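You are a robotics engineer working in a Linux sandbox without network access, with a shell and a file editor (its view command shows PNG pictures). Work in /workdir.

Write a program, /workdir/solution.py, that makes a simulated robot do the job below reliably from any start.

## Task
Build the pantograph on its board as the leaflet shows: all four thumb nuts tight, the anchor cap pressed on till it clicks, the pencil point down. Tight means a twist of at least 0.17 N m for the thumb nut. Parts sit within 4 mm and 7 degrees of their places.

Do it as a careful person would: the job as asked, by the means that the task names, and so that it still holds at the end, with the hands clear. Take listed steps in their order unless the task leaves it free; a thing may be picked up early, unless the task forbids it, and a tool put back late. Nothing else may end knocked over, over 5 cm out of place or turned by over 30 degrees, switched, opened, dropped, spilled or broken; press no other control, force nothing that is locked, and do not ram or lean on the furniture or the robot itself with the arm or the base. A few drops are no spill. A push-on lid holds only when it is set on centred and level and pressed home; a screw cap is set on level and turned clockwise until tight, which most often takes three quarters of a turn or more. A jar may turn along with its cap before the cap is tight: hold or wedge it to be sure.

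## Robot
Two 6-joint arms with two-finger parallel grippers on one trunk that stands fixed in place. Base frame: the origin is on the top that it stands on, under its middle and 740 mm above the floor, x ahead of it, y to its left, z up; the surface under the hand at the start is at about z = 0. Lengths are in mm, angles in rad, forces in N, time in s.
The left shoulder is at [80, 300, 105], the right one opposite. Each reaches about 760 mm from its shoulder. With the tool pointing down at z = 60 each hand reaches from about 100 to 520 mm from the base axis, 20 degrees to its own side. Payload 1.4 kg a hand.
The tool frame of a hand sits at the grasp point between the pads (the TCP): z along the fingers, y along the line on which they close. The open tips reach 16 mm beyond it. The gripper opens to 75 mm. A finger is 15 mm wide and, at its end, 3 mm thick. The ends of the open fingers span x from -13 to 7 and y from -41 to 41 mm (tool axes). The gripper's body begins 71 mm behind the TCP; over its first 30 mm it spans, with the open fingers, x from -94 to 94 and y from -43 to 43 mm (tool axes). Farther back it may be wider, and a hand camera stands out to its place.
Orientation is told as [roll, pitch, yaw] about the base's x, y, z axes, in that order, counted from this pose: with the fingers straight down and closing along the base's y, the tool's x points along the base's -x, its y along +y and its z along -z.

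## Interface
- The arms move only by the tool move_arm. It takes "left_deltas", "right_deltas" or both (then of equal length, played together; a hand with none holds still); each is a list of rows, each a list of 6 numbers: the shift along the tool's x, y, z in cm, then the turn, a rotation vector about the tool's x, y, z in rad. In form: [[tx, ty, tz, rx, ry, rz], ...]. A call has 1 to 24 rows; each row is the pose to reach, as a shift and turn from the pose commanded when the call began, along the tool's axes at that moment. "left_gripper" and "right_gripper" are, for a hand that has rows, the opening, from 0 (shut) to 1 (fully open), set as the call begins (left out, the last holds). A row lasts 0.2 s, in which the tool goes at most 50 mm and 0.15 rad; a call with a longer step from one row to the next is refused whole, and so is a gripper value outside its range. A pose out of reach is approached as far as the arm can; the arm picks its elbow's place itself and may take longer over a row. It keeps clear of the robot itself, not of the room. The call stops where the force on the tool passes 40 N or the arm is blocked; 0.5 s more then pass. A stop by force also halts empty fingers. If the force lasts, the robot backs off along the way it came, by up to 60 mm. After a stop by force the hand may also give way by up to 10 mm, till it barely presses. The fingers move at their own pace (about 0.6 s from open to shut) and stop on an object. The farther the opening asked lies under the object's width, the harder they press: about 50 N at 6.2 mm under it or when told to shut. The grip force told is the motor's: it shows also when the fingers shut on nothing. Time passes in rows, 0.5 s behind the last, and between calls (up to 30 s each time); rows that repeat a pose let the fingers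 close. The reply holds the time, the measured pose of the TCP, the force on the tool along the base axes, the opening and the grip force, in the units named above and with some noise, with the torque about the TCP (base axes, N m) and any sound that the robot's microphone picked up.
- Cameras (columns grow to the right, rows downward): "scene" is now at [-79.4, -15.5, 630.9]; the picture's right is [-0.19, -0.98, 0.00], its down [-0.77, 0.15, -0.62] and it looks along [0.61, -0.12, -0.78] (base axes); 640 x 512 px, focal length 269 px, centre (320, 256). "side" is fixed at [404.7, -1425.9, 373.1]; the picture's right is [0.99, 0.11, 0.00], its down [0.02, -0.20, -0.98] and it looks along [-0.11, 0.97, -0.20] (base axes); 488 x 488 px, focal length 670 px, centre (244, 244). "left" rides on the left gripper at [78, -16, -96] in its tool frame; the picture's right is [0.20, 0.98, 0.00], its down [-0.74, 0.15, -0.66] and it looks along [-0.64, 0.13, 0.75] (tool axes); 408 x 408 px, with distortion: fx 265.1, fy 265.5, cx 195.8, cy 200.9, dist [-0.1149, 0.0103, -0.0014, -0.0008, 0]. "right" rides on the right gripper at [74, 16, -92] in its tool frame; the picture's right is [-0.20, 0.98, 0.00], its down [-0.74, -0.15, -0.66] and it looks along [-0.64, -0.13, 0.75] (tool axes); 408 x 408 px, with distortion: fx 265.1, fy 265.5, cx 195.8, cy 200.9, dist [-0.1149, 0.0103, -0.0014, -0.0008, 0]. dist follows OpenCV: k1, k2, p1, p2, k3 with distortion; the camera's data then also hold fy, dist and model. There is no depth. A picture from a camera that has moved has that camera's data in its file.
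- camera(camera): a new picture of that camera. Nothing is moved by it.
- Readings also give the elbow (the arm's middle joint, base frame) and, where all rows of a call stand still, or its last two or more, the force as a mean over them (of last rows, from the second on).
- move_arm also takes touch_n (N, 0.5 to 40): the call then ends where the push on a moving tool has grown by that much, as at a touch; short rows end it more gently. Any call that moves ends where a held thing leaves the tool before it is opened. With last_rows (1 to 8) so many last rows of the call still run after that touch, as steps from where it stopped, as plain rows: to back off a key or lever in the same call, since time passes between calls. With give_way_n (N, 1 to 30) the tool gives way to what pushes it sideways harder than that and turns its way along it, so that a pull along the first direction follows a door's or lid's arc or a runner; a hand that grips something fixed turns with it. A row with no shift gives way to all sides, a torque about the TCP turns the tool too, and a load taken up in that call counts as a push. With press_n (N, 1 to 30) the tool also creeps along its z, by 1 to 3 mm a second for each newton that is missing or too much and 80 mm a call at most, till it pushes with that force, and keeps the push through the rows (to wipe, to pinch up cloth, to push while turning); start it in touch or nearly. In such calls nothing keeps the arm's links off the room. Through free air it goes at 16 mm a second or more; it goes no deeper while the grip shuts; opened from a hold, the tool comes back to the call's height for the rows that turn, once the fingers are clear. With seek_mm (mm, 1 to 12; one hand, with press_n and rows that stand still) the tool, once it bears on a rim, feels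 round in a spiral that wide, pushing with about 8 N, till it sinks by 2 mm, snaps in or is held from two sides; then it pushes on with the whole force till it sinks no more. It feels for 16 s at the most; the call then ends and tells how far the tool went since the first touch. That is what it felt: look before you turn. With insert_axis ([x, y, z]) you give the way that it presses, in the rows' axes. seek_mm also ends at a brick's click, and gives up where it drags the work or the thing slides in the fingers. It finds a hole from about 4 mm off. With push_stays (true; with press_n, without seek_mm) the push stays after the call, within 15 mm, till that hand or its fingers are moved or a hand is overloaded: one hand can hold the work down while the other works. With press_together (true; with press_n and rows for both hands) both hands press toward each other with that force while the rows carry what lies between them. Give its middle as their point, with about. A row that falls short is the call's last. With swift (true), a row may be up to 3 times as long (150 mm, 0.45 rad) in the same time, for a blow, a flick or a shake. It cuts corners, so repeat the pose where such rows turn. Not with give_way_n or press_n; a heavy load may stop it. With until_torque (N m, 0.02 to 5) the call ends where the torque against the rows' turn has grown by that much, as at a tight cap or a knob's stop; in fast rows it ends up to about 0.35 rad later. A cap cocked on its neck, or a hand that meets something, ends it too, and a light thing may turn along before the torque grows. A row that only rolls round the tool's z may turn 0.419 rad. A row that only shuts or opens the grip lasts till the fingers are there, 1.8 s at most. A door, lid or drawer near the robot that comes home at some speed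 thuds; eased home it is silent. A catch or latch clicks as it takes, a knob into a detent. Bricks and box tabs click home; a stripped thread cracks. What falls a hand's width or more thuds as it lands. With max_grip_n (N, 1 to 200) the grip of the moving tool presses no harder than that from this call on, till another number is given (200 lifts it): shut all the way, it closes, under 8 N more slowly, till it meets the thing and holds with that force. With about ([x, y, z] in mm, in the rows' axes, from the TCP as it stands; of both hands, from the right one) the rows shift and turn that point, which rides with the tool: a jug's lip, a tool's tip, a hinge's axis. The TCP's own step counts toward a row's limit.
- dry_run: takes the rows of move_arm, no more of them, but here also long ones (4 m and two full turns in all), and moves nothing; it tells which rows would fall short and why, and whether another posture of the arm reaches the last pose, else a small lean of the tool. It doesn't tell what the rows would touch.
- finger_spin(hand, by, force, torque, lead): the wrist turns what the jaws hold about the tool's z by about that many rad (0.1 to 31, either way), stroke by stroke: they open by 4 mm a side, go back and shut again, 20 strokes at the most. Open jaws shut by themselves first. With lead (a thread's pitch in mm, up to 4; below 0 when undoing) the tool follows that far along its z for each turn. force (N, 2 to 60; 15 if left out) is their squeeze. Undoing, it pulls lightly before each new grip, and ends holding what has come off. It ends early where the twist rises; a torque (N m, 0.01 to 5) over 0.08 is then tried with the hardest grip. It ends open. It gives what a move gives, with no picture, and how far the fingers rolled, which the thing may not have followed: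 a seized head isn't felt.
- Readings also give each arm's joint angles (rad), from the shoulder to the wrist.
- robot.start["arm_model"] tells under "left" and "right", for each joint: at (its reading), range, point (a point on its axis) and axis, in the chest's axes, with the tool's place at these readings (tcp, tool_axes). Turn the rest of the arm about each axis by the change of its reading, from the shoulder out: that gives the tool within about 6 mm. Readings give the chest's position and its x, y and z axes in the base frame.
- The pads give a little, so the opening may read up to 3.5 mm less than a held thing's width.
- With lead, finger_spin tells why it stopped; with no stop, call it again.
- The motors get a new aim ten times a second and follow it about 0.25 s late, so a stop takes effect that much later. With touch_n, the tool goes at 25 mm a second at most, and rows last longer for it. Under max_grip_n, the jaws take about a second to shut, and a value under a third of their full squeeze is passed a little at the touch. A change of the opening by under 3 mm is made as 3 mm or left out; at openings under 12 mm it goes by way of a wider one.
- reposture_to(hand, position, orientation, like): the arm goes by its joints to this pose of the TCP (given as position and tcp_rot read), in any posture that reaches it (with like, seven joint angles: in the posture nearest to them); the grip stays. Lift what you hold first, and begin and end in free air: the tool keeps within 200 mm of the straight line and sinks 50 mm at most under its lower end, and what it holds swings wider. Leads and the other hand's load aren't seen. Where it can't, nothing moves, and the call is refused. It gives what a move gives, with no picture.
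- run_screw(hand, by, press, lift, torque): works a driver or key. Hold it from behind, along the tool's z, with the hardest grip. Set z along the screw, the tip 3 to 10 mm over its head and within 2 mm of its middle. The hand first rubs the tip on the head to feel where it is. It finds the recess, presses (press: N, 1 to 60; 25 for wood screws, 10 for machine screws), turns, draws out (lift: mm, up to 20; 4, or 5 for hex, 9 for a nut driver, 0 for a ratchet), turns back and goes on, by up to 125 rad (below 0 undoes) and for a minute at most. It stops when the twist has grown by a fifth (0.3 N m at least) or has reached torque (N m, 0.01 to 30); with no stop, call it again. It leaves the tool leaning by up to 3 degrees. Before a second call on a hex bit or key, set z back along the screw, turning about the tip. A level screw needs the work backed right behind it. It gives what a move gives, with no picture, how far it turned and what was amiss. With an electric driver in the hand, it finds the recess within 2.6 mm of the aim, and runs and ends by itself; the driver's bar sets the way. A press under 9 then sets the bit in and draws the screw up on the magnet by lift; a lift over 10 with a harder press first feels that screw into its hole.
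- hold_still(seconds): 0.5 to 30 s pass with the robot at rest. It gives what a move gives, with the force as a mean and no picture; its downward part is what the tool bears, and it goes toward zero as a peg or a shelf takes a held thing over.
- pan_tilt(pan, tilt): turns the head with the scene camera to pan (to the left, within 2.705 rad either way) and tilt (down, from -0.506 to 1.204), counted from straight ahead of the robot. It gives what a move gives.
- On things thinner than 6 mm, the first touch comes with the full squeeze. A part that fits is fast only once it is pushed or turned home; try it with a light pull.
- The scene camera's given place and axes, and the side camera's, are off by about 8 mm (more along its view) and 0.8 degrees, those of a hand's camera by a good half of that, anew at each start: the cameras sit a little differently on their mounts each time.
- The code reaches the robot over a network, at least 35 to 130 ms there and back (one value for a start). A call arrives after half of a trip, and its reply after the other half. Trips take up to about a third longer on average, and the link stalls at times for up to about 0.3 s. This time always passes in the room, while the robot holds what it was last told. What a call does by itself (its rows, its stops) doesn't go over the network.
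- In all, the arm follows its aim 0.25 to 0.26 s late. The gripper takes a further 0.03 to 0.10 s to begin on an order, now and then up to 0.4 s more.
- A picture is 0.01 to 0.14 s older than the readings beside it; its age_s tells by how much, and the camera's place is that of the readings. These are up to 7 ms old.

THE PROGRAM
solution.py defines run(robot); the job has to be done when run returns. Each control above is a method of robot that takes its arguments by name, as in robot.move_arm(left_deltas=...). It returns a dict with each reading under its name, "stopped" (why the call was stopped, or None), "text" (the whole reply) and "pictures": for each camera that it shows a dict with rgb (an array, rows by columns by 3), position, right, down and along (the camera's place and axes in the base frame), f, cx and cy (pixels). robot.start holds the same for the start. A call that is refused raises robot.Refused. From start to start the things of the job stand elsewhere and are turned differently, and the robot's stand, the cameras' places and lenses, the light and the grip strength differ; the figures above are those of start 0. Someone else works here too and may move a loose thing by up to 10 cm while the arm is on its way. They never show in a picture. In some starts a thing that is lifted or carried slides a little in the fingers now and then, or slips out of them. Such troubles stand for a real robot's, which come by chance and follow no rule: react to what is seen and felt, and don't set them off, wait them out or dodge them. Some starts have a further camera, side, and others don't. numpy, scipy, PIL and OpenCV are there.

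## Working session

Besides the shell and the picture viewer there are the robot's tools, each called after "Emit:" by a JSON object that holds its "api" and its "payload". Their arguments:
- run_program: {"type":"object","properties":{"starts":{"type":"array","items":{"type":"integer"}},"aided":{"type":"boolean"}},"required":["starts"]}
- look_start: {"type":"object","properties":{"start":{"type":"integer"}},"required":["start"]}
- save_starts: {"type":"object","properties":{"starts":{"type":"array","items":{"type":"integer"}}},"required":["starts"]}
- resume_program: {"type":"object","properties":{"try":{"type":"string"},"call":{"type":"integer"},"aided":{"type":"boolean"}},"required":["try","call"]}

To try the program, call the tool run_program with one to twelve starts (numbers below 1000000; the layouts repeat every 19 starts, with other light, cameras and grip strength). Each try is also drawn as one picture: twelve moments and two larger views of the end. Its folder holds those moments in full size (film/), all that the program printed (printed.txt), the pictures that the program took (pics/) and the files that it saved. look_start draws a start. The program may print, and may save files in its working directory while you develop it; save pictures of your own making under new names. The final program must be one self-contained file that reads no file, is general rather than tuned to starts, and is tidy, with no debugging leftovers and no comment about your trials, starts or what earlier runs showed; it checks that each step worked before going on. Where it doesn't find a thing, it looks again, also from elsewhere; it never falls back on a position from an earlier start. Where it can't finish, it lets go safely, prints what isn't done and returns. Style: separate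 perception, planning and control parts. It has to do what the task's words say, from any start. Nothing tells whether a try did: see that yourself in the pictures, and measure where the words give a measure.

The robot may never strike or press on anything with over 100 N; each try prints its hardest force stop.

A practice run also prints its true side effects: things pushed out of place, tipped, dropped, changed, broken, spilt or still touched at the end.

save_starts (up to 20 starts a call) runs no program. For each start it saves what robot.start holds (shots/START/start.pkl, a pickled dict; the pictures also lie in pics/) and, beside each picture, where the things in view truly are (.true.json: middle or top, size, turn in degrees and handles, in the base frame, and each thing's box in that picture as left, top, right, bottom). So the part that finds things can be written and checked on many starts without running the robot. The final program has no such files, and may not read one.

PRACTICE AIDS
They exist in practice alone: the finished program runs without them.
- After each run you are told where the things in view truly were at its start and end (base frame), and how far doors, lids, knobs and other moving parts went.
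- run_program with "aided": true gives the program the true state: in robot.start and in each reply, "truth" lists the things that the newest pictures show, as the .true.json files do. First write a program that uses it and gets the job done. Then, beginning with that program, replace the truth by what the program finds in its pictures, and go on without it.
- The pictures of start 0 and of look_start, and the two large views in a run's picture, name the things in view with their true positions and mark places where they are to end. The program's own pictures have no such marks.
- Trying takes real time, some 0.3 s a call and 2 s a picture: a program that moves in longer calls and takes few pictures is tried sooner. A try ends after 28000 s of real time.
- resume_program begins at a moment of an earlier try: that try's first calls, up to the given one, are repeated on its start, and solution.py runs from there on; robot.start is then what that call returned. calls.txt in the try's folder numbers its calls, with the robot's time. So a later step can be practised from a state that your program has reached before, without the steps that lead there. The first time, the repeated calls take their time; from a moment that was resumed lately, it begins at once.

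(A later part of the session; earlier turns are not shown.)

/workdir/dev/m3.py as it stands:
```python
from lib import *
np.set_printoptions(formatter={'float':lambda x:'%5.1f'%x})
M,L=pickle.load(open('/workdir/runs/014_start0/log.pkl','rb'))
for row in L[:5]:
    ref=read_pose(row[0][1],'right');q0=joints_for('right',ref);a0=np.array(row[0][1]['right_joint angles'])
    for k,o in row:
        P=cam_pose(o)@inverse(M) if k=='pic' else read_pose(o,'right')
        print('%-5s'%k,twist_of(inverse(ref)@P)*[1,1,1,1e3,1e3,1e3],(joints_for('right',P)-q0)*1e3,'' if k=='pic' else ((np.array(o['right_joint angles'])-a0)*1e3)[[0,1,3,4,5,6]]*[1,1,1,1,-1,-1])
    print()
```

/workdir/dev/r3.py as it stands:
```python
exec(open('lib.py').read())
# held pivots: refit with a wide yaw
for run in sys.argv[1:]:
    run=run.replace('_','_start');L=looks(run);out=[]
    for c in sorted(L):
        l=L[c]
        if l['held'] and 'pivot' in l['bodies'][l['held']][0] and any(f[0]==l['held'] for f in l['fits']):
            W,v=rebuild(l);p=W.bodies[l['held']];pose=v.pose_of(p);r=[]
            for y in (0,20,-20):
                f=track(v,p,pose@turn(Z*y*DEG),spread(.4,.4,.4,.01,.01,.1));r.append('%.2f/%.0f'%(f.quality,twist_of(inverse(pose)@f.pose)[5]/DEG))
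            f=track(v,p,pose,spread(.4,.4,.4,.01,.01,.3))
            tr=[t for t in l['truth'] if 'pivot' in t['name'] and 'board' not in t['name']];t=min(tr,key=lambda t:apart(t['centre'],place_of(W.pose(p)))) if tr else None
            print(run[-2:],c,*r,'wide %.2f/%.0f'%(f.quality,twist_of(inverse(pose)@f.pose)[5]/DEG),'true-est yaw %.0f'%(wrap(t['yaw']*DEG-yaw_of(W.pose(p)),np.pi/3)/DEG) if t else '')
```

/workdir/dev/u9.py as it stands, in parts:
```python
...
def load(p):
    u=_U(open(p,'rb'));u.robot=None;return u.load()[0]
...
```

```bash
cd /workdir; cat src/g_planning.py
```

```text
# ======================================================================================================
# Planning: keeping clear
# ======================================================================================================

OPEN_WIDTH, TIP = 75.0, 16.0
PLAY_TO_GRIP, PUSHING_WIDTH = 14.0, 12.0
WORK_MARGIN = 0.04
STEEPEST = 58 * DEG
HOUSING_SKIN = skin_of(housing_solids(), 12)
HOUSING_EDGES = np.vstack([solid.edges[:, 0] for solid in housing_solids()])
FINGER_SKIN = np.vstack([skin_of([solid], step) for solid, step in zip(finger_solids(1), (4, 6, 10))])
FINGER_SKIN[FINGER_SKIN[:, 2] > 0, 2] *= TIP / FINGER[0, 0, 2]


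def gripper_points(*widths):
    fingers = [(FINGER_SKIN + Y * width / 2) * [1, side, 1] for width in widths for side in (1, -1)]
    return np.vstack(fingers + [HOUSING_SKIN])


def clear_of_robot(tools, slack=0.0):
    """For each pose, whether the gripper's housing and the wrist keep away from the mast and the arms' feet."""
    housing, wrist = (np.einsum('nij,kj->nki', tools[:, :3, :3], points) + tools[:, None, :3, 3]
                      for points in (HOUSING_EDGES, [LINKS[5]]))
    posts = [((-10, 0), 72, 128)] + [(arm_base(hand), 90, 153) for hand in HANDS]
    return np.all([np.minimum(apart(housing, post).min(1) - near, apart(wrist, post)[:, 0] - far) > -slack
                   for post, near, far in posts], 0)


def strain(hand, tools, headroom=0.0):
    """How awkward it is for the arm to work at poses and up to headroom over them; infinite where it cannot."""
    low, high = (hand.model.joints_roughly(shift(0, 0, up) @ tools) for up in (0, headroom))
    margin, tilt = np.minimum(joint_margin(low), joint_margin(high)), np.arccos(np.clip(-tools[:, 2, 2], -1, 1))
    cost = (0.1 / np.clip(margin, WORK_MARGIN, 0.3) + 0.15 * low[:, 5] ** 2 + 4 * np.maximum(low[:, 1] - 0.8, 0)
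            + 2.5 * tilt + 15 * np.maximum(tilt - 32 * DEG, 0))
    return np.where((margin > WORK_MARGIN) & (tilt < STEEPEST) & clear_of_robot(tools), cost, np.inf)


def route(hand, goal, width, lowest):
    """Joint readings for a way to the goal: straight up, across at the lowest clear height, straight down. Near the
    mast or the arm's foot the way across may have to bulge outward."""
    terrain, start = Terrain(hand.world), hand.tool
    points = gripper_points(hand.width, width)
    if hand.held:
        points = np.vstack([points, carry(hand.held.pose, hand.held.kind.skin)])
    best = -np.inf, None
    for radius, height in itertools.product((0, 230), np.arange(max(min(start[2, 3], goal[2, 3]), lowest), 230, 12)):
        ends = [shift(0, 0, max(height - pose[2, 3], 0)) @ pose for pose in (start, goal)]
        try:
            up, down = hand.line(ends[0]), hand.line(ends[1], goal)[::-1] + hand.line(goal, goal)
            across = [hand.nearest(outward(hand, pose, radius)) for pose in ends] + down[:1]
        except Setback:
            continue
        tools = np.array([hand.model.tool(joints) for a, b in zip(up[-1:] + across, across)
                          for joints in np.linspace(a, b, int(np.abs(b - a).max() / 0.025) + 2)])
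        gap = min(terrain.gap(tools, points, 18).min(), 18 if clear_of_robot(tools, 8).all() else 5)
        length, swing = np.linalg.norm(place_of(goal) - place_of(start)), np.abs(up[-1] - down[0]).max()
        if gap >= min(18, 8 + 0.15 * length + 20 * swing):
            return up, across, down
        best = max(best, (gap, (up, across, down)), key=lambda pair: pair[0])
    if best[0] < 4:
        raise Setback(f'no clear way for the {hand.name} hand')
    return best[1]


def outward(hand, pose, radius):
    """The pose, moved out to this distance from the mast and from the arm's foot if it is nearer."""
    for post in (-60 * X, arm_base(hand.name)):
        ray = (place_of(pose) - post) * [1, 1, 0]
        pose = shift(*unit(ray) * max(radius - np.linalg.norm(ray), 0)) @ pose
    return pose


def leaning_out(hand, place, lean):
    """The turn that points a tool at a place away from the arm's foot, which lets it reach farther."""
    return turn(unit(np.cross(place - arm_base(hand.name), Z)) * lean)


def viewpoints(bench, place, distance, hands):
    """A hand, and two poses of its tool from which its camera sees a place from different sides. They are not the same
    each time."""
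    terrain, yaws, best = Terrain(bench.world), np.arange(24) * 15 * DEG, (np.inf, None, None)
    for hand in hands:
        ways = [(lean * DEG, farther) for lean in (0, 10, 20, 32, 44, -14, -28) for farther in (0, 25, 50)]
        tools = np.array([shift(*place) @ leaning_out(hand, place, lean) @ turn(Z * yaw) @ DOWN
                          @ shift(25, 0, -distance - farther) for yaw in yaws for lean, farther in ways])
        clear = terrain.gap(shift(0, 0, -8) @ tools, gripper_points(OPEN_WIDTH), 18) >= 18
        costs = np.where(clear, strain(hand, tools), np.inf).reshape(len(yaws), -1)
        costs += [farther / 40 for _, farther in ways]
        tools, costs = tools.reshape(len(yaws), -1, 4, 4)[range(len(yaws)), costs.argmin(1)], costs.min(1)
        costs += 0.6 * RANDOM.random(len(yaws))
        pairs = costs + costs[:, None] + 6 * np.maximum(90 * DEG - np.abs(wrap(yaws - yaws[:, None])), 0) + hand.parked
        if pairs.min() < best[0]:
            pair = tools[list(np.unravel_index(pairs.argmin(), pairs.shape))]
            rolls = np.abs(hand.model.joints_roughly(pair)[:, 5] - hand.joints[5])
            best = pairs.min(), hand, list(pair[rolls.argsort()])
    if best[1] is None:
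        raise Setback('a place cannot be looked at')
    return best[1:]


# ======================================================================================================
# Planning: which hand takes a part, with which grip, and where it sets the part down in between
# ======================================================================================================

RELAY = 5.0
PRESSING_REACH = 350.0
PUSH_LENGTHS = np.arange(0, 161, 10)
BAD_REACHES = (100, 165, 199, 214, 380, 700), (25, 3, 3, 0, 0, 64)
STOPS = [(x, y) for x in (115, 145) for y in (-90, -30, 30, 90)]


@functools.lru_cache(None)
def grips_of(kind):
    """The tool's poses in the part's axes with which it can be held, and what speaks against each."""
    grips = []
    if kind.is_bar:
        halves, leans = (0, np.pi)[:3 - kind.turns], np.arange(-30, 31, 10) * DEG
        for (rank, x), depth, half, lean in itertools.product(enumerate(kind.zone), (6.0, 2.5), halves, leans):
            back = shift(0, 0, (depth - 7 * abs(np.sin(lean))) / np.cos(lean) - TIP)
            grips.append((shift(x, 0, BAR_THICKNESS / 2) @ turn(Z * half) @ turn(Y * lean) @ DOWN @ back,
                          0.3 * rank + 0.4 * (6 - depth)))
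    else:
        low, high = kind.zone
        lying = carry(kind.lying(turn(Y * 90 * DEG)), kind.middle)[2]
        for lean in np.arange(-174, 181, 6) * DEG if high else np.arange(-90, 91, 6) * DEG:
            sin, cos = abs(np.sin(lean)), np.cos(lean)
            height = low + 6.5 * sin if cos > -0.01 else high - 6.5 * sin
            beyond = min(5 * sin, lying - 1.6 - 6.5 * abs(cos)) if sin > 0.7 else 4 * sin
            azimuths = (0, 15, 30, 45) if kind.turns and sin < 0.51 else (0, 30) if kind.turns else (0,)
            for azimuth, aside in itertools.product(azimuths, (0, 4.5, -4) if high and sin > 0.4 else (0,)):
                tips = turn(Z * azimuth * DEG) @ shift(-np.sign(lean) * beyond, 0, height) @ turn(Y * lean) @ DOWN
                grips.append((tips @ shift(aside, 0, -TIP), 0.7 * abs(aside)))
    return [np.array(column) for column in zip(*grips)]


def stances(hands, terrain, kind, grips, poses, headroom):
    """What it costs each hand to hold the part with each grip in each pose."""
    tools, points = poses[None] @ grips[:, None], gripper_points(kind.width + PLAY_TO_GRIP)
    costs = np.full((len(hands), *tools.shape[:2]), np.inf)
    fair = (-tools[..., 2, 2] > np.cos(STEEPEST)) & (np.abs(tools[..., 2, 1]) < (0.3 if kind.turns else 0.14))
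    costs[:, fair] = [strain(hand, tools[fair], headroom) for hand in hands]
    fair = np.isfinite(costs).any(0)
    if fair.any():
        touching, raised = terrain.gap(tools[fair], points, 1.5), terrain.gap(shift(0, 0, 7) @ tools[fair], points, 9)
        costs[:, fair] += np.where(touching > -0.5, 5 * np.maximum(1.2 - touching, 0) + 0.35 * (9 - raised), np.inf)
    return costs


def stops_for(terrain, kind):
    """Free places between the arms for the part. For each, the poses that it may be let go in, their cost, and the
    poses in which it then lies."""
    if kind.is_bar:
        ways = [turn(Z * yaw * DEG) for yaw in range(0, 360 // kind.turns, 15)]
    else:
        ways = [turn(Z * yaw * DEG) @ turn(Y * 90 * DEG) for yaw in range(0, 360, 45)] + [np.eye(4)] * (0 in kind.rests)
    slants = (0,) if kind.is_bar or 0 not in kind.rests else (0, 9, -9, 18, -18)
    for way in ways:
        poses = np.array([kind.lying(way @ equal @ turn(Y * slant * DEG)) for slant in slants for equal in kind.equals])
        costs = np.repeat([0.4 * (slant / 9) ** 2 for slant in slants], len(kind.equals))
        free = [shift(*stop) for stop in STOPS if terrain.gap(shift(*stop, 19) @ poses[:1], kind.skin, 18)[0] >= 18]
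        for place in free if kind.is_bar else [free[k] for k in RANDOM.permutation(len(free))[:3]]:
            yield place @ poses, costs, place @ poses[:len(kind.equals)]


def sweeps(costs):
    """For a round part's stances, through how many of its equal poses the hand can go on clockwise from each."""
    able = np.isfinite(costs)
    return np.cumprod([np.roll(able, step, -1) for step in range(able.shape[-1])], 0).sum(0) - 1


def repetition(tools, misses):
    """What speaks against reaches that are like those which have come to nothing. Two such ones rule them out."""
    alike = np.zeros(tools.shape[:-2])
    for miss in misses:
        cosine = (np.sum(tools[..., :3, :3] * miss[:3, :3], (-2, -1)) - 1) / 2
        alike += np.maximum(1 - np.arccos(cosine.clip(-1, 1)) - apart(tools[..., :3, 3], place_of(miss)) / 60, 0)
    return np.where(alike < 1.3, 5 * alike, np.inf)


class Transfer:
    """A hand takes a part, seen in the pose source, with a grip and sets it down in the pose target."""

    def __init__(self, hand, grip, source, target, final):
        self.hand, self.grip, self.source, self.target, self.final = hand, grip, source, target, final


def plan_transfer(bench, part, seat, noise):
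    """The first of the transfers that bring the part to its seat most easily, or None if it cannot be taken as it
    lies; noise gives other ones a chance."""
    kind, hands, terrain = part.kind, bench.hands, Terrain(bench.world, [part])
    grips, against = grips_of(kind)
    sources, seats = bench.pose(part) @ kind.equals, seat.pose(bench) @ kind.equals
    taking = stances(hands, terrain, kind, grips, sources, lift_for(part) - 8) + against[:, None]
    taking += repetition(sources[None] @ grips[:, None], seat.misses)
    taking += noise * RANDOM.random(taking.shape[:2])[..., None] + noise * RANDOM.random(taking.shape)
    if not np.isfinite(taking).any():
        return None
    seating = stances(hands, terrain, kind, grips, seats, seat.entry + 7)
    seating += 8 * np.maximum(np.arccos(np.clip(-grips[:, 2, 2], -1, 1)) - 15 * DEG, 0)[:, None]
    if part.name == 'thumb nut':
        seating += np.where(sweeps(seating) >= 4, 14 / np.maximum(sweeps(seating), 1), np.inf)
    if part.name == 'anchor cap':
        levers = np.array([apart(place_of(seats[0]), arm_base(hand.name)) for hand in hands])
        seating += 0.1 * np.maximum(levers - PRESSING_REACH, 0)[:, None, None]
    endings = [(seating, seats)]
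    if (taking.min(-1) + seating.min(-1)).min() > RELAY + 3:
        stops = [(stances(hands, terrain, kind, grips, poses, 12) + costs + RELAY, poses,
                  stances(hands, terrain, kind, grips, lying, 12).min(-1) + against)
                 for poses, costs, lying in stops_for(terrain, kind)]
        for _ in range(3):
            onward = np.min([costs.min(-1) for costs, _ in endings], 0)
            endings[1:] = [(costs + (again + onward).min(), poses) for costs, poses, again in stops]
    costs, poses = min(endings, key=lambda ending: (taking.min(-1) + ending[0].min(-1)).min())
    total = taking.min(-1) + costs.min(-1)
    if not np.isfinite(total.min()):
        return None
    hand, grip = np.unravel_index(total.argmin(), total.shape)
    say('PLAN', part.name, 'cost %.1f take %.1f' % (total.min(), taking[hand, grip].min()), 'direct %.1f' % (taking.min(-1) + seating.min(-1)).min(), hands[hand].name, 'final' if poses is seats else 'relay', 'grip', place_of(grips[grip]), 'lean %.0f' % (np.arctan2(-grips[grip][0, 2], -grips[grip][2, 2]) / DEG), 'q', *[hands[hand].model.joints_roughly(p @ grips[grip]) for p in (sources[taking[hand, grip].argmin()], poses[costs[hand, grip].argmin()])])  # DEV
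    return Transfer(hands[hand], grips[grip], sources[taking[hand, grip].argmin()], poses[costs[hand, grip].argmin()],
                    poses is seats)


def leeway(bench, part, tool, width):
    """A small shift that keeps the fingers off what stands close by a part, while they go down round it."""
    points, shifts = carry(tool, gripper_points(width)), ring(5, 0, 8)
    hits = (Terrain(bench.world, [part]).under(points + shifts[:, None]) > points[:, 2] + 3).sum(1)
    return shift(*-hits @ shifts / (2 * max(hits.sum(), 1)))


def hardship(bench, part):
    """Of equal parts, those that are lost or lie close to an arm's foot are left for last."""
    return -min(*(apart(bench.middle(part), arm_base(hand)) for hand in HANDS), 170) if part.known else 0


def lift_for(part):
    return TUBE_TOP + 5 if part.name == 'pencil' else 20.0


def plan_stop(bench, hand, anyhow):
    """Where to set down what the hand holds, or None. With anyhow, it need not stay as it is set down."""
    kind, terrain = hand.held.kind, Terrain(bench.world)
    ways = [(poses, costs) for poses, costs, _ in stops_for(terrain, kind)]
    if anyhow:
        attitude = shift(*-place_of(bench.pose(hand.held))) @ bench.pose(hand.held)
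        lying = np.array([kind.lying(turn(Z * yaw * DEG) @ attitude) for yaw in range(0, 360, 30)])
        ways += [(shift(*stop) @ lying, 50) for stop in STOPS]
    stops = [(stances([hand], terrain, kind, inverse(hand.held.pose)[None], poses, 12)[0, 0] + costs, poses)
             for poses, costs in ways]
    costs, poses = min(stops, key=lambda stop: stop[0].min(), default=(np.array([np.inf]), None))
    return poses[costs.argmin()] if np.isfinite(costs.min()) else None


def plan_pinch(bench, part, noise):
    """For a small part that no proper grip fits where it lies: a hand, its opening, its tool's pose for any pinch that
    can lift the part out, and the movement that takes both to a place where a grip fits. None if there is no pinch."""
    terrain, middle, best = Terrain(bench.world, [part]), bench.middle(part), (np.inf, None)
    kind, skin = part.kind, carry(bench.pose(part), part.kind.skin)
    moves = np.array([shift(*stop, -max(skin[:, 2].min(), 0)) @ turn(Z * yaw * DEG) @ shift(*-middle[:2])
                      for stop in STOPS for yaw in range(0, 360, 30)])
    retaking = [stances(bench.hands, terrain, kind, grips_of(kind)[0], pose @ kind.equals, 12).min()
                for pose in moves @ bench.pose(part)]
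    outcome = 18 - terrain.gap(shift(0, 0, 19) @ moves, skin, 18) + np.minimum(retaking, 20)
    ways = np.array(list(itertools.product(np.arange(-24, 49, 6) * DEG, np.arange(36) * 10 * DEG, (0, 3, -3))))
    for hand in bench.hands:
        tools = np.array([shift(*middle) @ leaning_out(hand, middle, lean) @ turn(Z * yaw) @ DOWN
                          @ shift(aside, 0, 3 - TIP) for lean, yaw, aside in ways])
        slant, skew = np.abs(tools[:, 2, 1]), np.arccos(np.clip(tools[:, :3, 1] @ bench.pose(part)[:3, 2], -1, 1))
        costs = strain(hand, tools, 12) + 6 * slant + 2 * np.abs(np.sin(2 * skew)) + 0.4 * np.abs(ways[:, 2])
        for tool, cost in zip(tools[slant < 0.3], costs[slant < 0.3] + noise * RANDOM.random(np.sum(slant < 0.3))):
            width = 2 * np.abs(carry(inverse(tool), skin)[:, 1]).max() + 11
            if cost < best[0] and width < 50:
                touching, raised = terrain.gap(np.array([tool, shift(0, 0, 7) @ tool]), gripper_points(width), 9)
                leaving = strain(hand, moves @ tool, 25) + outcome
                cost += 0.35 * (9 - raised) + 0.3 * leaving.min() if touching > 0.5 else np.inf
                best = min(best, (cost, (hand, width, tool, moves[leaving.argmin()])), key=lambda plan: plan[0])
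    if best[1]: say('PINCH', part.name, 'cost %.1f' % best[0], best[1][0].name, 'width %.0f' % best[1][1], 'from', middle, 'axis', bench.pose(part)[:3, 2], 'y', best[1][2][:3, 1], 'z', best[1][2][:3, 2], 'to', carry(best[1][3], middle))  # DEV
    return best[1]


def push_ways(bench, terrain, firm, part, tried):
    """For each heading, the shifts of a part along it, and how bad a place each of them leaves it in. Places that
    have been tried count as bad ones. firm is the terrain without the things that may be shoved along."""
    middle, skin = bench.middle(part), carry(bench.pose(part), part.kind.skin)
    around = np.vstack([ring(18, 0), ring(30, 0)])
    for yaw in yaw_of(bench.board_near(middle).pose) + np.arange(24) * 15 * DEG:
        ways = np.outer(PUSH_LENGTHS, turn(Z * yaw)[:3, 0])
        ends = middle + ways
        sunk = np.mean([ground.under(skin + ways[:, None]) > skin[:, 2] + 2.5 for ground in (terrain, firm)], 2)
        shoving, blocked = np.cumsum(sunk > sunk[:, :1] + 0.04, 1) > 0
        free = ~blocked & (ends[:, 0] > 100) & (abs(ends[:, 1]) < max(abs(middle[1]) + 20, 400))
        reach = np.min([apart(ends, arm_base(hand)) for hand in HANDS], 0)
        crowded = np.mean(terrain.under(ends[:, None] + around) > skin[:, 2].min() + 4, 1)
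        costs = (PUSH_LENGTHS / 60 + 8 * crowded + 4 * shoving + np.interp(reach, *BAD_REACHES)
                 + sum(np.interp(apart(ends, place), (0, 50), (5, 0)) for place in tried))
        yield yaw, ways, np.where(np.cumprod(free) & (PUSH_LENGTHS >= 30), costs, np.inf)


def plan_push(bench, part, tried, noise):
    """For a part that cannot be taken where it lies: a hand, its opening, its tool's pose behind the part, and the way
    along which it shoves the part to a freer place. The part lies against the edges of the half-open fingers, or else
    against the shut ones; they pass just over the table, or else topple it by its top."""
    light = [other for other in bench.loose() if other.name in ('thumb nut', 'anchor cap') and other.parent is None]
    terrain, firm, middle = Terrain(bench.world, [part]), Terrain(bench.world, [part] + light), bench.middle(part)
    skin, plans = carry(bench.pose(part), part.kind.skin) - middle * [1, 1, 0], []
    pushers = [(np.pi, PUSHING_WIDTH, 0), (np.pi / 2, 0, 1.5), (-np.pi / 2, 0, 1.5), (np.pi, 0, 3)]
    low, top, leans = max(skin[:, 2].min(), 0), skin[:, 2].max(), np.arange(-36, 25, 12) * DEG
    heights = ([(low - 2, 0), (low + 3.5, 3)] if part.kind.is_bar else
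               [(low + 6, 0)] + [(top - down, np.where(PUSH_LENGTHS > 40, np.inf, 9 - down)) for down in (4, 2)])
    for (yaw, ways, outcome), hand in itertools.product(push_ways(bench, terrain, firm, part, tried), bench.hands):
        heading = turn(Z * yaw)
        for (spin, width, against), lean, (height, risk) in itertools.product(pushers, leans, heights):
            attitude = leaning_out(hand, middle, lean) @ turn(Z * (yaw + spin)) @ DOWN @ shift(0, 0, -TIP)
            overhang = max(-attitude[:3, 2] @ heading[:3, 0], 0) / -attitude[2, 2]
            behind = (skin @ heading[:3, 0] - overhang * np.maximum(skin[:, 2] - height, 0)).min() - 11
            across = skin[skin[:, 2] > height] @ heading[:3, 1]
            for aside in (0, 3, -3, 6, -6):
                if min(across.max() - aside, aside - across.min()) > width / 2 + 1:
                    start = shift(*middle[:2], height) @ shift(*carry(heading, (behind, aside, 0))) @ attitude
                    costs = outcome + against + risk + 0.3 * abs(aside) + noise * RANDOM.random()
                    plans.append((hand, width, start, ways, costs))
    best = (np.inf,)
    for hand, width, start, ways, costs in sorted(plans, key=lambda plan: plan[-1].min()):
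        if costs.min() >= best[0]:
            break
        tools = start + np.pad(ways[..., None], ((0, 0), (0, 1), (3, 0)))
        effort = np.maximum.accumulate(strain(hand, tools, 10))
        if (effort + costs).min() < best[0]:
            points = gripper_points(width)
            gaps = np.minimum.accumulate(np.minimum(terrain.gap(tools[:1], points, 4.5), firm.gap(tools, points, 4.5)))
            costs = np.where(gaps > 1, costs + effort + 0.5 * (4.5 - gaps), np.inf)
            best = min(best, (costs.min(), hand, width, start, ways[costs.argmin()]), key=lambda plan: plan[0])
    if not np.isfinite(best[0]):
        raise Setback(f'the {part.name} can be neither taken nor moved')
    say('PUSH', part.name, 'cost %.1f' % best[0], best[1].name, 'width', best[2], 'from', middle, 'tip', carry(best[3], Z * TIP) - middle * [1, 1, 0], 'z', best[3][:3, 2], 'by', best[4])  # DEV
    return best[1:]


def sweep_of(bench, hand):
    """How far the hand can turn the round part that it holds, clockwise from where it is."""
    part = hand.held
    poses = np.array([about(bench.middle(part), equal) @ bench.pose(part) for equal in part.kind.equals])
    costs = stances([hand], Terrain(bench.world), part.kind, inverse(part.pose)[None], shift(0, 0, 2) @ poses, 0)
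    costs[..., 0] = 0
    return max(sweeps(costs)[0, 0, 0], 1) * 2 * np.pi / len(poses)


def plan_stroke(bench, nut, pose):
    """The hand that can turn the nut best, its tool's pose at the start of a stroke, and the stroke's angle."""
    kind = nut.kind
    grips = np.array([shift(0, 0, 2.5) @ grip for grip, against in zip(*grips_of(kind))
                      if -grip[2, 2] > np.cos(32 * DEG) and not against])
    costs = stances(bench.hands, Terrain(bench.world, [nut]), kind, grips, pose @ kind.equals, 5)
    lengths = np.minimum(sweeps(costs), 13)
    parked = np.array([hand.parked for hand in bench.hands])[:, None, None]
    costs = 30 / np.maximum(lengths, 1) + costs.min(-1, keepdims=True) + 0.1 * costs + 0.5 * parked
    costs[lengths < 2] = np.inf
    if not np.isfinite(costs.min()):
        raise Setback('no hand can turn a nut')
    hand, grip, start = np.unravel_index(costs.argmin(), costs.shape)
    angle = lengths[hand, grip, start] * 2 * np.pi / len(kind.equals)
    return bench.hands[hand], pose @ kind.equals[start] @ grips[grip], angle
```

```bash
cd /workdir; cat dev/lib.py; cat dev/ed.py; head -30 /tmp/r3.py; ls shots | tr '\n' ' ' | head -c 600; echo; ls shots/15 shots/15/pics; python - <<'EOF'
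import json
d=json.load(open('/workdir/shots/15/pics/000_scene.true.json')) if __import__('os').path.exists('/workdir/shots/15/pics/000_scene.true.json') else None
print(str(d)[:900])
EOF
grep -n "KINDS" -A16 src/b_shapes.py | tail -30; grep -n "TUBE_SITE *[,=]" src/b_shapes.py | head -3
```

```text
import glob,pickle,sys,time
for f in sorted(glob.glob('/workdir/src/[a-y]_*.py')): exec(compile(open(f).read(),f,'exec'))
np.set_printoptions(precision=2,suppress=True,linewidth=200)
def cam_pose(c):
    T=shift(*c['position']);R=np.array([c['right'],c['down'],c['along']]).T;u,_,vt=np.linalg.svd(R);T[:3,:3]=u@vt;return T
def draw(view,items,scale=2,rot=True,gamma=.8):
    im=(255*(((view.image-10)/255).clip(0,1))**gamma).astype(np.uint8)[...,::-1]
    im=cv2.resize(im,None,fx=scale,fy=scale,interpolation=cv2.INTER_CUBIC)
    for body,pose in items:
        o=Outline(view,body,pose)
        if len(o.points)<1: continue
        seen,found,off,n=o.measure(pose,2);px=o.trace(pose)[0]
        for p,s,f,d in zip(px,seen,found,off):
            if s: cv2.circle(im,tuple((((p+.5)*scale-.5)*8).round().astype(int).tolist()),8,(0,255,0) if f and abs(d)<.9 else (0,0,255),-1,shift=3)
    return im[::-1,::-1].copy() if rot and im.shape[0]==im.shape[1] else im
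def grid(ims,cols,out='/workdir/tmp/s.png'):
    H=max(i.shape[0] for i in ims);W=max(i.shape[1] for i in ims);rows=(len(ims)+cols-1)//cols
    S=np.zeros((rows*H,cols*W,3),np.uint8)
    for k,i in enumerate(ims): S[k//cols*H:k//cols*H+i.shape[0],k%cols*W:k%cols*W+i.shape[1]]=i
    cv2.imwrite(out,S)
def label(im,t): cv2.putText(im,t,(3,13),0,.45,(0,0,255),1);return im
class ShapeStats:
    """per-solid shift and stretch (mm at the solid's rim) that the pictures ask for; the pose per picture is free within cov"""
    def __init__(s): s.d={}
    def add(s,view,body,pose,cov,reach=3,key=None,skip_resting=True):
        o=Outline(view,body,pose)
        if len(o.points)<6: return
        seen,found,off,n=o.measure(pose,reach);M=np.einsum('ni,nij->nj',n,o.motion(pose));ns=len(body.solids)
        A=np.zeros((len(off),ns*6))
        for i,so in enumerate(o.dev[0]):
            k=body.solids.index(so);half=np.maximum(np.ptp(so.vertices,axis=0)/2,1e-3)
            A[i,6*k:6*k+3]=M[i,:3];A[i,6*k+3:6*k+6]=M[i,:3]*(o.points[i]-so.middle)/half
            if so.flat: A[i,6*k+2]=A[i,6*k+5]=0
        ok=found&~(o.dev[1]&skip_resting)
        s.d.setdefault(key or body.name,(body,[]))[1].append((A[ok],M[ok],off[ok],cov))
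    def report(s):
        for name,(body,L) in s.d.items():
            x=np.zeros(L[0][0].shape[1]);ps=[np.zeros(6) for _ in L]
            for sc in(2,1,.7,.5,.5):
                H=np.eye(len(x))*4;g=np.zeros(len(x));rs=[];st=[]
                for (A,M,off,cov),p in zip(L,ps):
                    r=off-A@x-M@p;w=1/(1+(r/sc)**2)/.5**2;rs.append(r)
                    Hi=np.linalg.inv(M.T@(M*w[:,None])+np.linalg.inv(cov+np.eye(6)*1e-10));Bm=A.T@(M*w[:,None])
                    H+=A.T@(A*w[:,None])-Bm@Hi@Bm.T;g+=A.T@(w*off)-Bm@Hi@(M.T@(w*off));st.append((Hi,w))
                x=np.linalg.solve(H,g);ps=[Hi@(M.T@(w*(off-A@x))) for (A,M,off,cov),(Hi,w) in zip(L,st)]
            AA=np.vstack([l[0] for l in L]);r=np.concatenate(rs);print(name,len(L),'pictures')
            for k,so in enumerate(body.solids):
                m=np.abs(AA[:,6*k:6*k+3]).sum(1)>0
                if m.sum()>10: print('  ',k,MATERIALS[so.material],so.middle.round(1),'n',m.sum(),'shift',x[6*k:6*k+3],'grow',x[6*k+3:6*k+6],'mad %.2f'%np.median(np.abs(r[m])))
exec(compile(open('/workdir/dev/hooks.py').read(),'hooks','exec'))
import json
def load_state(path): return _load(path)
def _load(path):
    u=_U(open(path,'rb'));u.robot=None;return u.load()[0]
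def load_pic(run,call,cam):
    f=glob.glob(f'/workdir/runs/{run}/pics/*{call:03d}_{cam}.png')[0];p=json.load(open(f[:-4]+'.json'));p['rgb']=cv2.imread(f)[...,::-1].copy();return p
_PICS={}
def looks(run): return {l['call']:dict(l,run=run) for l in pickle.load(open(f'/workdir/runs/{run}/looks.pkl','rb'))}
def picture_of(l):
    if l['run'] not in _PICS:
        _PICS[l['run']]={}
        for f in sorted(glob.glob(f"/workdir/runs/{l['run']}/pics/*.json")):
            j=json.load(open(f))
            if 'position' in j: _PICS[l['run']][tuple(j['position']),j.get('age_s'),tuple(j['along'])]=f[:-5]+'.png'
    i=l['info'];return dict(i,rgb=cv2.imread(_PICS[l['run']][tuple(np.array(i['position']).tolist()),i.get('age_s'),tuple(np.array(i['along']).tolist())])[...,::-1].copy())
def solids_for(name,k,state):
    if name=='finger': state['f']=-state.get('f',-1);return finger_solids(state['f'])
    if name in KINDS: return KINDS[name].solids
    f={'palm':palm_solids,'pantograph board':board_solids,'bar board':rack_solids,'pivot board':tray_solids,'stand':stand_solids,'leaflet':leaflet_solids}.get(name)
    return f() if f else []
_SOL={}
def rebuild(l):
    W=World();st={}
    for k,(n,p,par) in enumerate(l['bodies']):
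        if (n,k) not in _SOL: _SOL[n,k]=solids_for(n,k,st)
        W.add(n,_SOL[n,k],None,p)
    for b,(n,p,par) in zip(W.bodies,l['bodies']):
        if par is not None and p is not None: b.parent=W.bodies[par];b.pose=inverse(l['bodies'][par][1])@p
    return W,View(W,W.bodies[l['cam']],picture_of(l))
def bench_of(l,W=None):
    """a Bench for one recorded look; with W (an earlier one's bench) only the camera, fingers and boards are moved"""
    if W is None:
        W,v=rebuild(l);B=object.__new__(Bench);B.world=W;n=lambda s:[b for b in W.bodies if b.name==s][0]
        B.board,B.rack,B.tray,B.stand,B.leaflet=map(n,('pantograph board','bar board','pivot board','stand','leaflet'));B.boards=[B.board,B.rack,B.tray]
        B.parts=[b for b in W.bodies if b.name in KINDS];B.seated=[p for p in B.parts if p.parent is B.board];B.hands=[];B.view=v;return B
    B=W
    for b,(n,p,par) in zip(B.world.bodies,l['bodies']):
        if n not in KINDS and p is not None: b.pose=inverse(B.world.pose(b.parent))@p
    B.view=View(B.world,B.world.bodies[l['cam']],picture_of(l));return B
def sub(p,*pairs):
    p='/workdir/'+p;s=open(p).read()
    for a,b in pairs:
        assert s.count(a)==1,(p,a,s.count(a));s=s.replace(a,b)
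    open(p,'w').write(s)
def cut(p,start,end,new):
    p='/workdir/'+p;s=open(p).read();assert s.count(start)==1,(start,s.count(start));a=s.index(start);b=s.index(end,a+1) if end else len(s)
    open(p,'w').write(s[:a]+new+s[b:])
import sys,types,os
os.chdir('/workdir/tmp')
import importlib.util
spec=importlib.util.spec_from_file_location('solution','/workdir/solution.py');S=importlib.util.module_from_spec(spec);sys.modules['solution']=S;spec.loader.exec_module(S)
import numpy as np,time,glob
from solution import *
msgs=[]
S.say=lambda *a: msgs.append(a)
def housing(x,z):
    sol=housing_solids();sol[1]=box((x,8),(-50,50),(-85,z),'gripper',step=50,weight=0)
    S.HOUSING_SKIN=skin_of(sol,12);S.HOUSING_EDGES=np.vstack([s.edges[:,0] for s in sol])
def cost(bench,part,seat):
    msgs.clear();t=plan_transfer(bench,part,seat,0)
    return ' none' if t is None else '%5.1f'%float(msgs[-1][2].split()[1])
for run in ('050_start304','050_start316'):
    f=sorted(glob.glob(f'/workdir/runs/{run}/state*.pkl'),key=lambda f:int(f.split('state')[1][:-4]))[8]
    bench=restore(None,f);print(run,place_of(bench.board.pose),[s.done for s in bench.steps].count(True))
    for name,seat,tilt in (('thumb nut',bench.steps[11],90),('thumb nut',bench.steps[11],180),('anchor cap',bench.steps[12],90),('pencil',bench.steps[13],90)):
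        part=[p for p in bench.loose() if p.name==name][-1];keep=part.parent,part.pose
        for at in ((120,30),(145,-90)):
            rows=[]
            for h in ((-85,-62),(-96,-58)):
                housing(*h);row=[]
                for yaw in range(0,360,45 if tilt==90 else 360):
                    part.parent,part.pose=None,shift(*at)@part.kind.lying(turn(Z*yaw*DEG)@turn(Y*tilt*DEG))
                    row.append(cost(bench,part,seat))
                rows.append(' '.join(row))
            print(name,tilt,at,'\n   ',rows[0],'\n   ',rows[1],flush=True)
        part.parent,part.pose=keep
0 1 10 11 12 13 14 15 16 17 18 2 200 201 202 203 204 205 206 207 208 209 210 211 212 213 214 215 216 217 218 219 220 221 222 223 224 225 226 227 228 229 230 231 232 233 234 235 236 237 238 239 240 241 242 243 244 245 246 247 248 249 250 251 252 253 254 255 256 257 258 259 3 4 5 6 7 8 9 
shots/15:
pics
start.pkl

shots/15/pics:
000_left.json
000_left.png
000_left.true.json
000_right.json
000_right.png
000_right.true.json
000_scene.json
000_scene.png
000_scene.true.json
000_side.json
000_side.png
000_side.true.json
{'time_s': 0.0, 'things': [{'name': 'pantograph board', 'centre': [349.0, 130.0, 23.0], 'size': [330.0, 210.0, 46.0], 'yaw': -84.0, 'tilt': 0, 'foot_top_z': [0.0, 46.0], 'box': [219, 265, 367, 344]}, {'name': 'pivot', 'centre': [373.0, -116.0, 34.0], 'size': [16.0, 18.0, 42.0], 'yaw': -95.0, 'tilt': 0, 'foot_top_z': [13.0, 55.0], 'box': [394, 294, 402, 307]}, {'name': 'pivot', 'centre': [480.0, -240.0, 21.0], 'size': [16.0, 18.0, 42.0], 'yaw': -56.0, 'tilt': 0, 'foot_top_z': [0.0, 42.0], 'box': [439, 269, 448, 280]}, {'name': 'pivot', 'centre': [363.0, -227.0, 34.0], 'size': [16.0, 18.0, 42.0], 'yaw': -95.0, 'tilt': 0, 'foot_top_z': [13.0, 55.0], 'box': [441, 303, 451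, 316]}, {'name': 'tracer pivot', 'centre': [358.0, -283.0, 34.0], 'size': [16.0, 18.0, 42.0], 'yaw': -95.0, 'tilt': 0, 'foot_top_z': [13.0, 55.0], 'box': [466, 308, 477, 321]}, {'name': 'plain long bar', 'centre': [437.0, 4
219:KINDS = {
220-    'black pivot': Kind(pivot_solids('black'), 6, 6, (0, 90), (HEAD_HEIGHT + 2, None)),
221-    'tracer pivot': Kind(pivot_solids('red'), 6, 6, (0, 90), (HEAD_HEIGHT + 2, None)),
222-    'plain long bar': Kind(bar_solids((-95, 0, 95)), 2, BAR_WIDTH, (0,), (0, -18, 18, -55, 55, -72, 72)),
223-    'socket bar': Kind(bar_solids((-95, 0), 95), 1, BAR_WIDTH, (0,), (18, 0, 55, -18, -55, -70)),
224-    'short bar': Kind(bar_solids((-47.5, 47.5)), 2, BAR_WIDTH, (0,), (0, -15, 15)),
225-    'thumb nut': Kind(nut_solids(), 0, 2 * NUT_RADIUS, (0, 90, 180), (3.0, NUT_HEIGHT - 1.8)),
226-    'anchor cap': Kind(cap_solids(), 0, 2 * CAP_RADIUS, (0, 90), (3.5, CAP_HEIGHT - 2)),
227-    'pencil': Kind(pencil_solids(), 0, 2 * PENCIL_RADIUS, (90,), (60.0, None)),
228-}
39:TUBE_SITE, TUBE_FLOOR, TUBE_TOP = (28, 76), 4.0, 40.0
114:            lathe([(9.5, PINE_TOP), (9.5, TUBE_TOP)], 'pine', 12, TUBE_SITE, weight=0),
```

```bash
cd /workdir; cat dev/hooks.py; cat exp/m3.py; cat exp/res.py
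```

```text
# ---------------------------------------------------------------- development hooks
import pickle, sys, time, os
np.set_printoptions(precision=2, suppress=True, linewidth=200)
DEV = dict(t=0.0, n=0, fits=[], calls=0, moves=[], draw=True, t0=time.process_time())
def say(*a):
    with open('log.txt', 'a') as f: print('%6.1f c%d' % (DEV['t'], DEV['calls']), *a, file=f)
def tell(*a):
    say(*a); print('%.0f' % DEV['t'], *a, flush=True)
class Counting:
    def __init__(s, robot): s.r = robot; s.start = robot.start; s.Refused = robot.Refused
    def __getattr__(s, name):
        f = getattr(s.r, name)
        def call(**k):
            o = f(**k); DEV['calls'] += 1
            if 't' in o: DEV['t'] = o['t']
            if 'truth' in o: DEV['truth'] = o['truth']
            DEV['last'] = o
            return o
        return call
def log_move(hand, before, chunk):
    DEV['moves'].append((DEV['t'], hand.name, before[0], before[1], np.array(chunk), hand.joints.copy(), np.r_[hand.reply[hand.name + '_contact_force'], hand.reply[hand.name + '_torque']]))
    if hand.reply['stopped']: say('STOPPED', hand.reply['stopped'])
def log_fit(view, body, pose, cov, fit):
    DEV['fits'].append((body, pose, cov, fit))
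def overlay(view, items, scale=2):
    im = (255 * (((view.image - 10) / 255).clip(0, 1)) ** .8).astype(np.uint8)[..., ::-1]
    im = cv2.resize(im, None, fx=scale, fy=scale, interpolation=cv2.INTER_CUBIC)
    for body, pose in items:
        o = Outline(view, body, pose)
        if len(o.points) < 1: continue
        seen, found, off, n = o.measure(pose, 2); px = o.trace(pose)[0]
        for p, s, f, d in zip(px, seen, found, off):
            if s: cv2.circle(im, tuple((((p + .5) * scale - .5) * 8).round().astype(int).tolist()), 6, (0, 255, 0) if f and abs(d) < .9 else (0, 0, 255), -1, shift=3)
    return im[::-1, ::-1].copy() if im.shape[0] == im.shape[1] else im
def log_look(bench, hand):
    DEV['n'] += 1
    txt = []; view = bench.view
    W = bench.world; ix = W.bodies.index
    DEV.setdefault('looks', []).append(dict(call=DEV['calls'], info=view.info, cam=ix(view.camera), hand=hand and hand.name, tool=hand and hand.tool, held=hand and hand.held and ix(hand.held),
        bodies=[(b.name, W.pose(b) if b.known else None, ix(b.parent) if isinstance(b.parent, Body) else None) for b in W.bodies],
        fits=[(ix(b), p, c, f.pose, f.support, f.expected) for b, p, c, f in DEV['fits']], truth=DEV.get('truth')))
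    for body, pose, cov, fit in DEV['fits']:
        if fit.expected > 8:
            d = twist_of(inverse(pose) @ fit.pose)
            txt.append('%s%s %.0f q%.2f d%.1f/%.0f' % ('' if fit.good else '!', body.name.replace('pantograph ', '').replace(' ', '_'), fit.expected, fit.quality, np.linalg.norm(d[:3]), 1000 * np.linalg.norm(d[3:])))
    shown = list(dict.fromkeys([f[0] for f in DEV['fits'] if f[0].known] + ([] if hand else [p for p in bench.parts if p.known])))
    DEV['fits'] = []
    say('  look %d %s:' % (DEV['calls'], hand.name[0] if hand else 's'), '; '.join(txt))
    if DEV['draw']:
        cv2.imwrite('o%04d.jpg' % DEV['calls'], overlay(view, [(b, view.pose_of(b)) for b in shown]), [cv2.IMWRITE_JPEG_QUALITY, 85])
def log_guesses(bench, guesses):
    say('  guesses', len(guesses), guesses and guesses[0].part.kind.is_bar and guesses[0].ends, ' | '.join('%.2f %s%.0f z%.0f %s' % (g.score, 'S' if g.steady else 'u', tilt_of(g.pose) / DEG, carry(g.pose, g.part.kind.skin)[:, 2].min(), g.dev) for g in guesses[:4]).replace('np.float64', ''))
TRUE_NAME = {'black pivot': 'pivot', 'pencil': 'thick pencil'}
def truth_of(bench, part, truth=None):
    """the nearest true thing of this kind, and its offset from the estimate (relative to the nearest board seen)"""
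    tr = truth or DEV.get('truth', []); c = [t for t in tr if t['name'] == TRUE_NAME.get(part.name, part.name)]
    if not c or not part.known: return None
    sk = carry(bench.pose(part), part.kind.skin); mid = (sk.min(0) + sk.max(0)) / 2
    bs = [(b, t) for b in bench.boards for t in tr if t['name'] == b.name]
    if bs:
        b, t = min(bs, key=lambda bt: apart(place_of(bt[0].pose), mid))
        mid = carry(shift(*t['centre'][:2], 0) @ turn(Z * t['yaw'] * DEG) @ inverse(b.pose), mid)
    t = min(c, key=lambda t: apart(t['centre'], mid))
    return 'true-est %s low %.1f/%.1f tilt %s/%.0f' % ((np.array(t['centre'][:2]) - mid[:2]).round(1), t['foot_top_z'][0], sk[:, 2].min(), t['tilt'], tilt_of(bench.pose(part)) / DEG)
def true_offsets(name, site):
    tr = DEV.get('truth', []); b = [t for t in tr if t['name'] == 'pantograph board']
    if not b: return None
    B = shift(*b[0]['centre'][:2], 0) @ turn(Z * b[0]['yaw'] * DEG); p = carry(B, [*SITES[site], 0])
    c = [t for t in tr if t['name'] == TRUE_NAME.get(name, name)]
    if not c: return None
    t = min(c, key=lambda t: np.linalg.norm(np.array(t['centre'][:2]) - p[:2]))
    return 'true off %s z %s tilt %s yaw %s board %s %s' % ((np.array(t['centre'][:2]) - p[:2]).round(1), t['foot_top_z'], t['tilt'], t['yaw'] - b[0]['yaw'], b[0]['centre'][:2], b[0]['yaw'])
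class _P(pickle.Pickler):
    def persistent_id(s, o):
        if isinstance(o, Counting): return ('robot',)
        if isinstance(o, type) and globals().get(o.__name__) is o and o.__module__ == __name__: return ('class', o.__name__)
class _U(pickle.Unpickler):
    def persistent_load(s, p): return s.robot if p[0] == 'robot' else globals()[p[1]]
def checkpoint(state):
    with open('state%d.pkl' % DEV['calls'], 'wb') as f: _P(f).dump((state, DEV['calls'], DEV['t']))
    pickle.dump(DEV['moves'], open('moves.pkl', 'wb')); pickle.dump(DEV.get('looks'), open('looks.pkl', 'wb'))
    say('CHECKPOINT', DEV['calls'], 'cpu %.0f' % (time.process_time() - DEV['t0']))
def restore(robot, path):
    u = _U(open(path, 'rb')); u.robot = robot; state, DEV['calls'], DEV['t'] = u.load()
    bench = state if isinstance(state, Bench) else state.bench
    for s in getattr(bench, 'steps', []):
        if not hasattr(s, 'pushes'): s.pushes = []
        if not hasattr(s, 'misses'): s.misses = []
        if not hasattr(s, 'offset'): s.offset = np.eye(4)
        if not hasattr(s, 'confirmed'): s.confirmed = s.part is not None
    for p in bench.parts: p.solids = KINDS[p.name].solids
    bench.board.solids, bench.rack.solids, bench.tray.solids = board_solids(), rack_solids(), tray_solids()
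    for h in bench.hands:
        for f, s in zip(h.fingers, (1, -1)): f.solids = finger_solids(s)
    return state
def probe(bench, hand, nut):
    if not os.path.exists('/workdir/tmp/probe'): return
    path = hand.arc(hand.tool, bench.middle(nut), -4 * DEG, 0.035); aims = hand.leading(path); q = hand.joints[5]; hand.send(aims + aims[-1:] * 2)
    tell('PROBE Tz', hand.reply[hand.name + '_torque'][2], 'lag %.0f turned %.1f' % ((hand.aim - hand.joints)[5] * 1e3, (hand.joints[5] - q) / DEG))

import traceback
def log_mishap(m):
    if not isinstance(m, Setback): tell(traceback.format_exc()[-700:])
    tell('SETBACK', str(m)[:110])
_review = review
def review(bench, steps):
    _review(bench, steps)
    out = []
    for seat in steps[4:]:
        try:
            out.append(''.join('+' if bench.look(hand, seat.part).good else '-' for hand in view_twice(bench, bench.middle(seat.part), 70)))
        except Setback as s:
            out.append(str(s)[:25])
    print('CONFIRM', *out)
_tell = tell
def tell(*a):
    (say if a[0] in ('DONE', 'SETBACK') else _tell)(*a)
def run(robot):
    robot = Counting(robot)
    bench = restore(robot, '/workdir/runs/045_start79/state1054.pkl')
    try:
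        work(bench, bench.steps[:12])
    except Setback as s:
        tell('STOP', s)
    checkpoint(bench)
```

```bash
cd /workdir; cat > /tmp/s2.py <<'EOF'
import json,numpy as np
for s in range(19):
    th={}
    for c in ('scene','left','right','side'):
        try: d=json.load(open(f'/workdir/shots/{s}/pics/000_{c}.true.json'))
        except Exception: continue
        for t in d['things']: th[t['name'],tuple(t['centre'])]=t
    T=list(th.values());tr=[t for t in T if t['name']=='pivot board'][0];pen=[t for t in T if 'pencil' in t['name']]
    a=np.radians(tr['yaw']);R=np.array([[np.cos(a),np.sin(a)],[-np.sin(a),np.cos(a)]])
    off=[(t['name'][:8],tuple(int(v) for v in t['centre'][:2]),tuple(int(v) for v in R@(np.array(t['centre'][:2])-tr['centre'][:2])),t['tilt']) for t in T if t['name'] in('pivot','tracer pivot') and (t['foot_top_z'][0]<5 or t['tilt']>10)]
    print(s,'tray',tr['centre'][:2],tr['yaw'],tr['size'][:2],'pencil',pen and pen[0]['centre'][:2],sum(t['name']=='pivot' for t in T),off)
EOF
python /tmp/s2.py; grep -n "def pencil_solids" -A8 src/b_shapes.py; grep -n "colours" src/b_shapes.py; grep -n "def apart" -A4 src/a_geometry.py; cat res.sh
```

```text
158:def pencil_solids():
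159-    return [lathe([(5.2, 12), (5.2, PENCIL_LENGTH - 1), (4.2, PENCIL_LENGTH)], 'black', step=3),
160-            lathe([(0.5, 0), (5.2, 12)], 'beech', 12, weight=0),
161-            lathe([(5.3, 61), (5.3, 64)], 'brass', 24, weight=0.5)]
162-
163-
164-def bar_solids(holes, socket=None):
165-    ends = [min(holes), max(holes) if socket is None else socket]
166-    solids = [Solid(np.vstack([ring(BAR_WIDTH / 2, z, 20, (x, 0), 9 * DEG) for x in ends for z in (0, BAR_THICKNESS)]),
208:        self.colours = (['beech', 'brass'] if self.is_bar else
95:def apart(a, b):
96-    """The distance between two points as seen from above."""
97-    return np.linalg.norm((np.asarray(a)[..., :2] - np.asarray(b)[..., :2]), axis=-1)
98-
99-
#!/bin/bash
# res.sh RUN_S CALL [steps end] : build a program that resumes from a checkpoint
cd /workdir
cat > exp/res.py <<X
def run(robot):
    robot = Counting(robot)
    bench = restore(robot, '/workdir/runs/${1/_/_start}/state$2.pkl')
    try:
        work(bench, bench.steps[:${3:-99}])
    except Setback as s:
        tell('STOP', s)
    checkpoint(bench)
X
./build.sh exp/res.pyTraceback (most recent call last):
  File "/tmp/s2.py", line 8, in <module>
    T=list(th.values());tr=[t for t in T if t['name']=='pivot board'][0];pen=[t for t in T if 'pencil' in t['name']]
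                           ~~~~~~~~~~~~~~~~~~~~~~~~~~~~~~~~~~~~~~~~~~^^^
IndexError: list index out of range
```

```bash
cd /workdir; sed -i "s/T=list(th.values());/T=list(th.values())\n    if not any(t['name']=='pivot board' for t in T): print(s,'no tray');continue\n    /" /tmp/s2.py; python /tmp/s2.py; sed -n 200,217p src/b_shapes.py; sed -n 1,40p src/a_geometry.py; grep -n "RANDOM" src/a_geometry.py src/c_world.py src/b_shapes.py
```

```text
0 no tray
1 no tray
2 no tray
3 no tray
4 no tray
5 no tray
6 no tray
7 tray [325.0, -335.0] -90.0 [240.0, 220.0] pencil [401.0, -364.0] 3 [('pivot', (450, -433), (98, 125), 0), ('tracer p', (323, -465), (130, -2), 0)]
8 tray [375.0, -235.0] -90.0 [240.0, 220.0] pencil [451.0, -264.0] 3 [('pivot', (500, -271), (36, 125), 0), ('tracer p', (426, -366), (131, 50), 0)]
9 no tray
10 tray [325.0, -235.0] -90.0 [240.0, 220.0] pencil [401.0, -264.0] 3 [('pivot', (185, -158), (-77, -140), 0), ('pivot', (367, -364), (129, 41), 0), ('tracer p', (303, -365), (130, -22), 0)]
11 tray [326.0, -277.0] -91.0 [240.0, 220.0] pencil [402.0, -306.0] 3 []
12 no tray
13 tray [375.0, -235.0] -90.0 [240.0, 220.0] pencil [451.0, -264.0] 3 [('tracer p', (323, -369), (134, -52), 0)]
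14 tray [315.0, -284.0] -87.0 [240.0, 220.0] pencil [391.0, -309.0] 3 [('pivot', (450, -350), (72, 131), 0), ('pivot', (267, -420), (133, -55), 0), ('tracer p', (387, -414), (133, 65), 0)]
15 no tray
16 no tray
17 no tray
18 tray [375.0, -285.0] -90.0 [240.0, 220.0] pencil [451.0, -314.0] 3 [('pivot', (253, -396), (110, -122), 0), ('pivot', (499, -237), (-47, 124), 0)]
    """What parts of one sort have in common. The first solid is the one that it is known by. turns is how many equal
    ways it can stand (0: round), rests are the tilts in degrees that it stays lying at, and zone tells where it is
    gripped: for a bar the places along it, else from what height to what height."""

    def __init__(self, solids, turns, width, rests, zone):
        self.solids, self.turns, self.width, self.rests, self.zone = solids, turns, width, rests, zone
        self.is_bar, self.is_pivot = width == BAR_WIDTH, turns == 6
        self.middle = solids[0].middle
        self.colours = (['beech', 'brass'] if self.is_bar else
                        sorted({MATERIALS[solid.material] for solid in solids if solid.weight == 1 and not solid.flat}))
        self.skin = skin_of([solid for solid in solids if not solid.flat], 5)
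        self.equals = np.array([turn(Z * 2 * np.pi * k / (turns or 24)) for k in range(turns or 24)])

    def lying(self, attitude):
        """The pose with this attitude in which the part touches the plane z = 0 with its middle over the origin."""
        x, y, _ = attitude[:3, :3] @ self.middle
        return shift(-x, -y, -(self.skin @ attitude[2, :3]).min()) @ attitude

"""Builds the pantograph of the leaflet with two soft-jointed arms and their hand cameras.

Lengths are in mm and angles in rad. A pose is a 4x4 matrix; a twist is a shift and a rotation vector.
"""
import contextlib
import functools
import itertools

import cv2
import numpy as np
from scipy.optimize import lsq_linear
from scipy.spatial import ConvexHull
from scipy.spatial.transform import Rotation


class Setback(Exception):
    """A step went otherwise than planned."""


class OutOfReach(Setback):
    """An arm was told a pose that it may not take."""


# ======================================================================================================
# Geometry
# ======================================================================================================

X, Y, Z = np.eye(3)
MRAD = 1e-3
DEG = np.pi / 180


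def shift(x=0.0, y=0.0, z=0.0):
    pose = np.eye(4)
    pose[:3, 3] = x, y, z
    return pose


def turn(vector):
    pose = np.eye(4)
```

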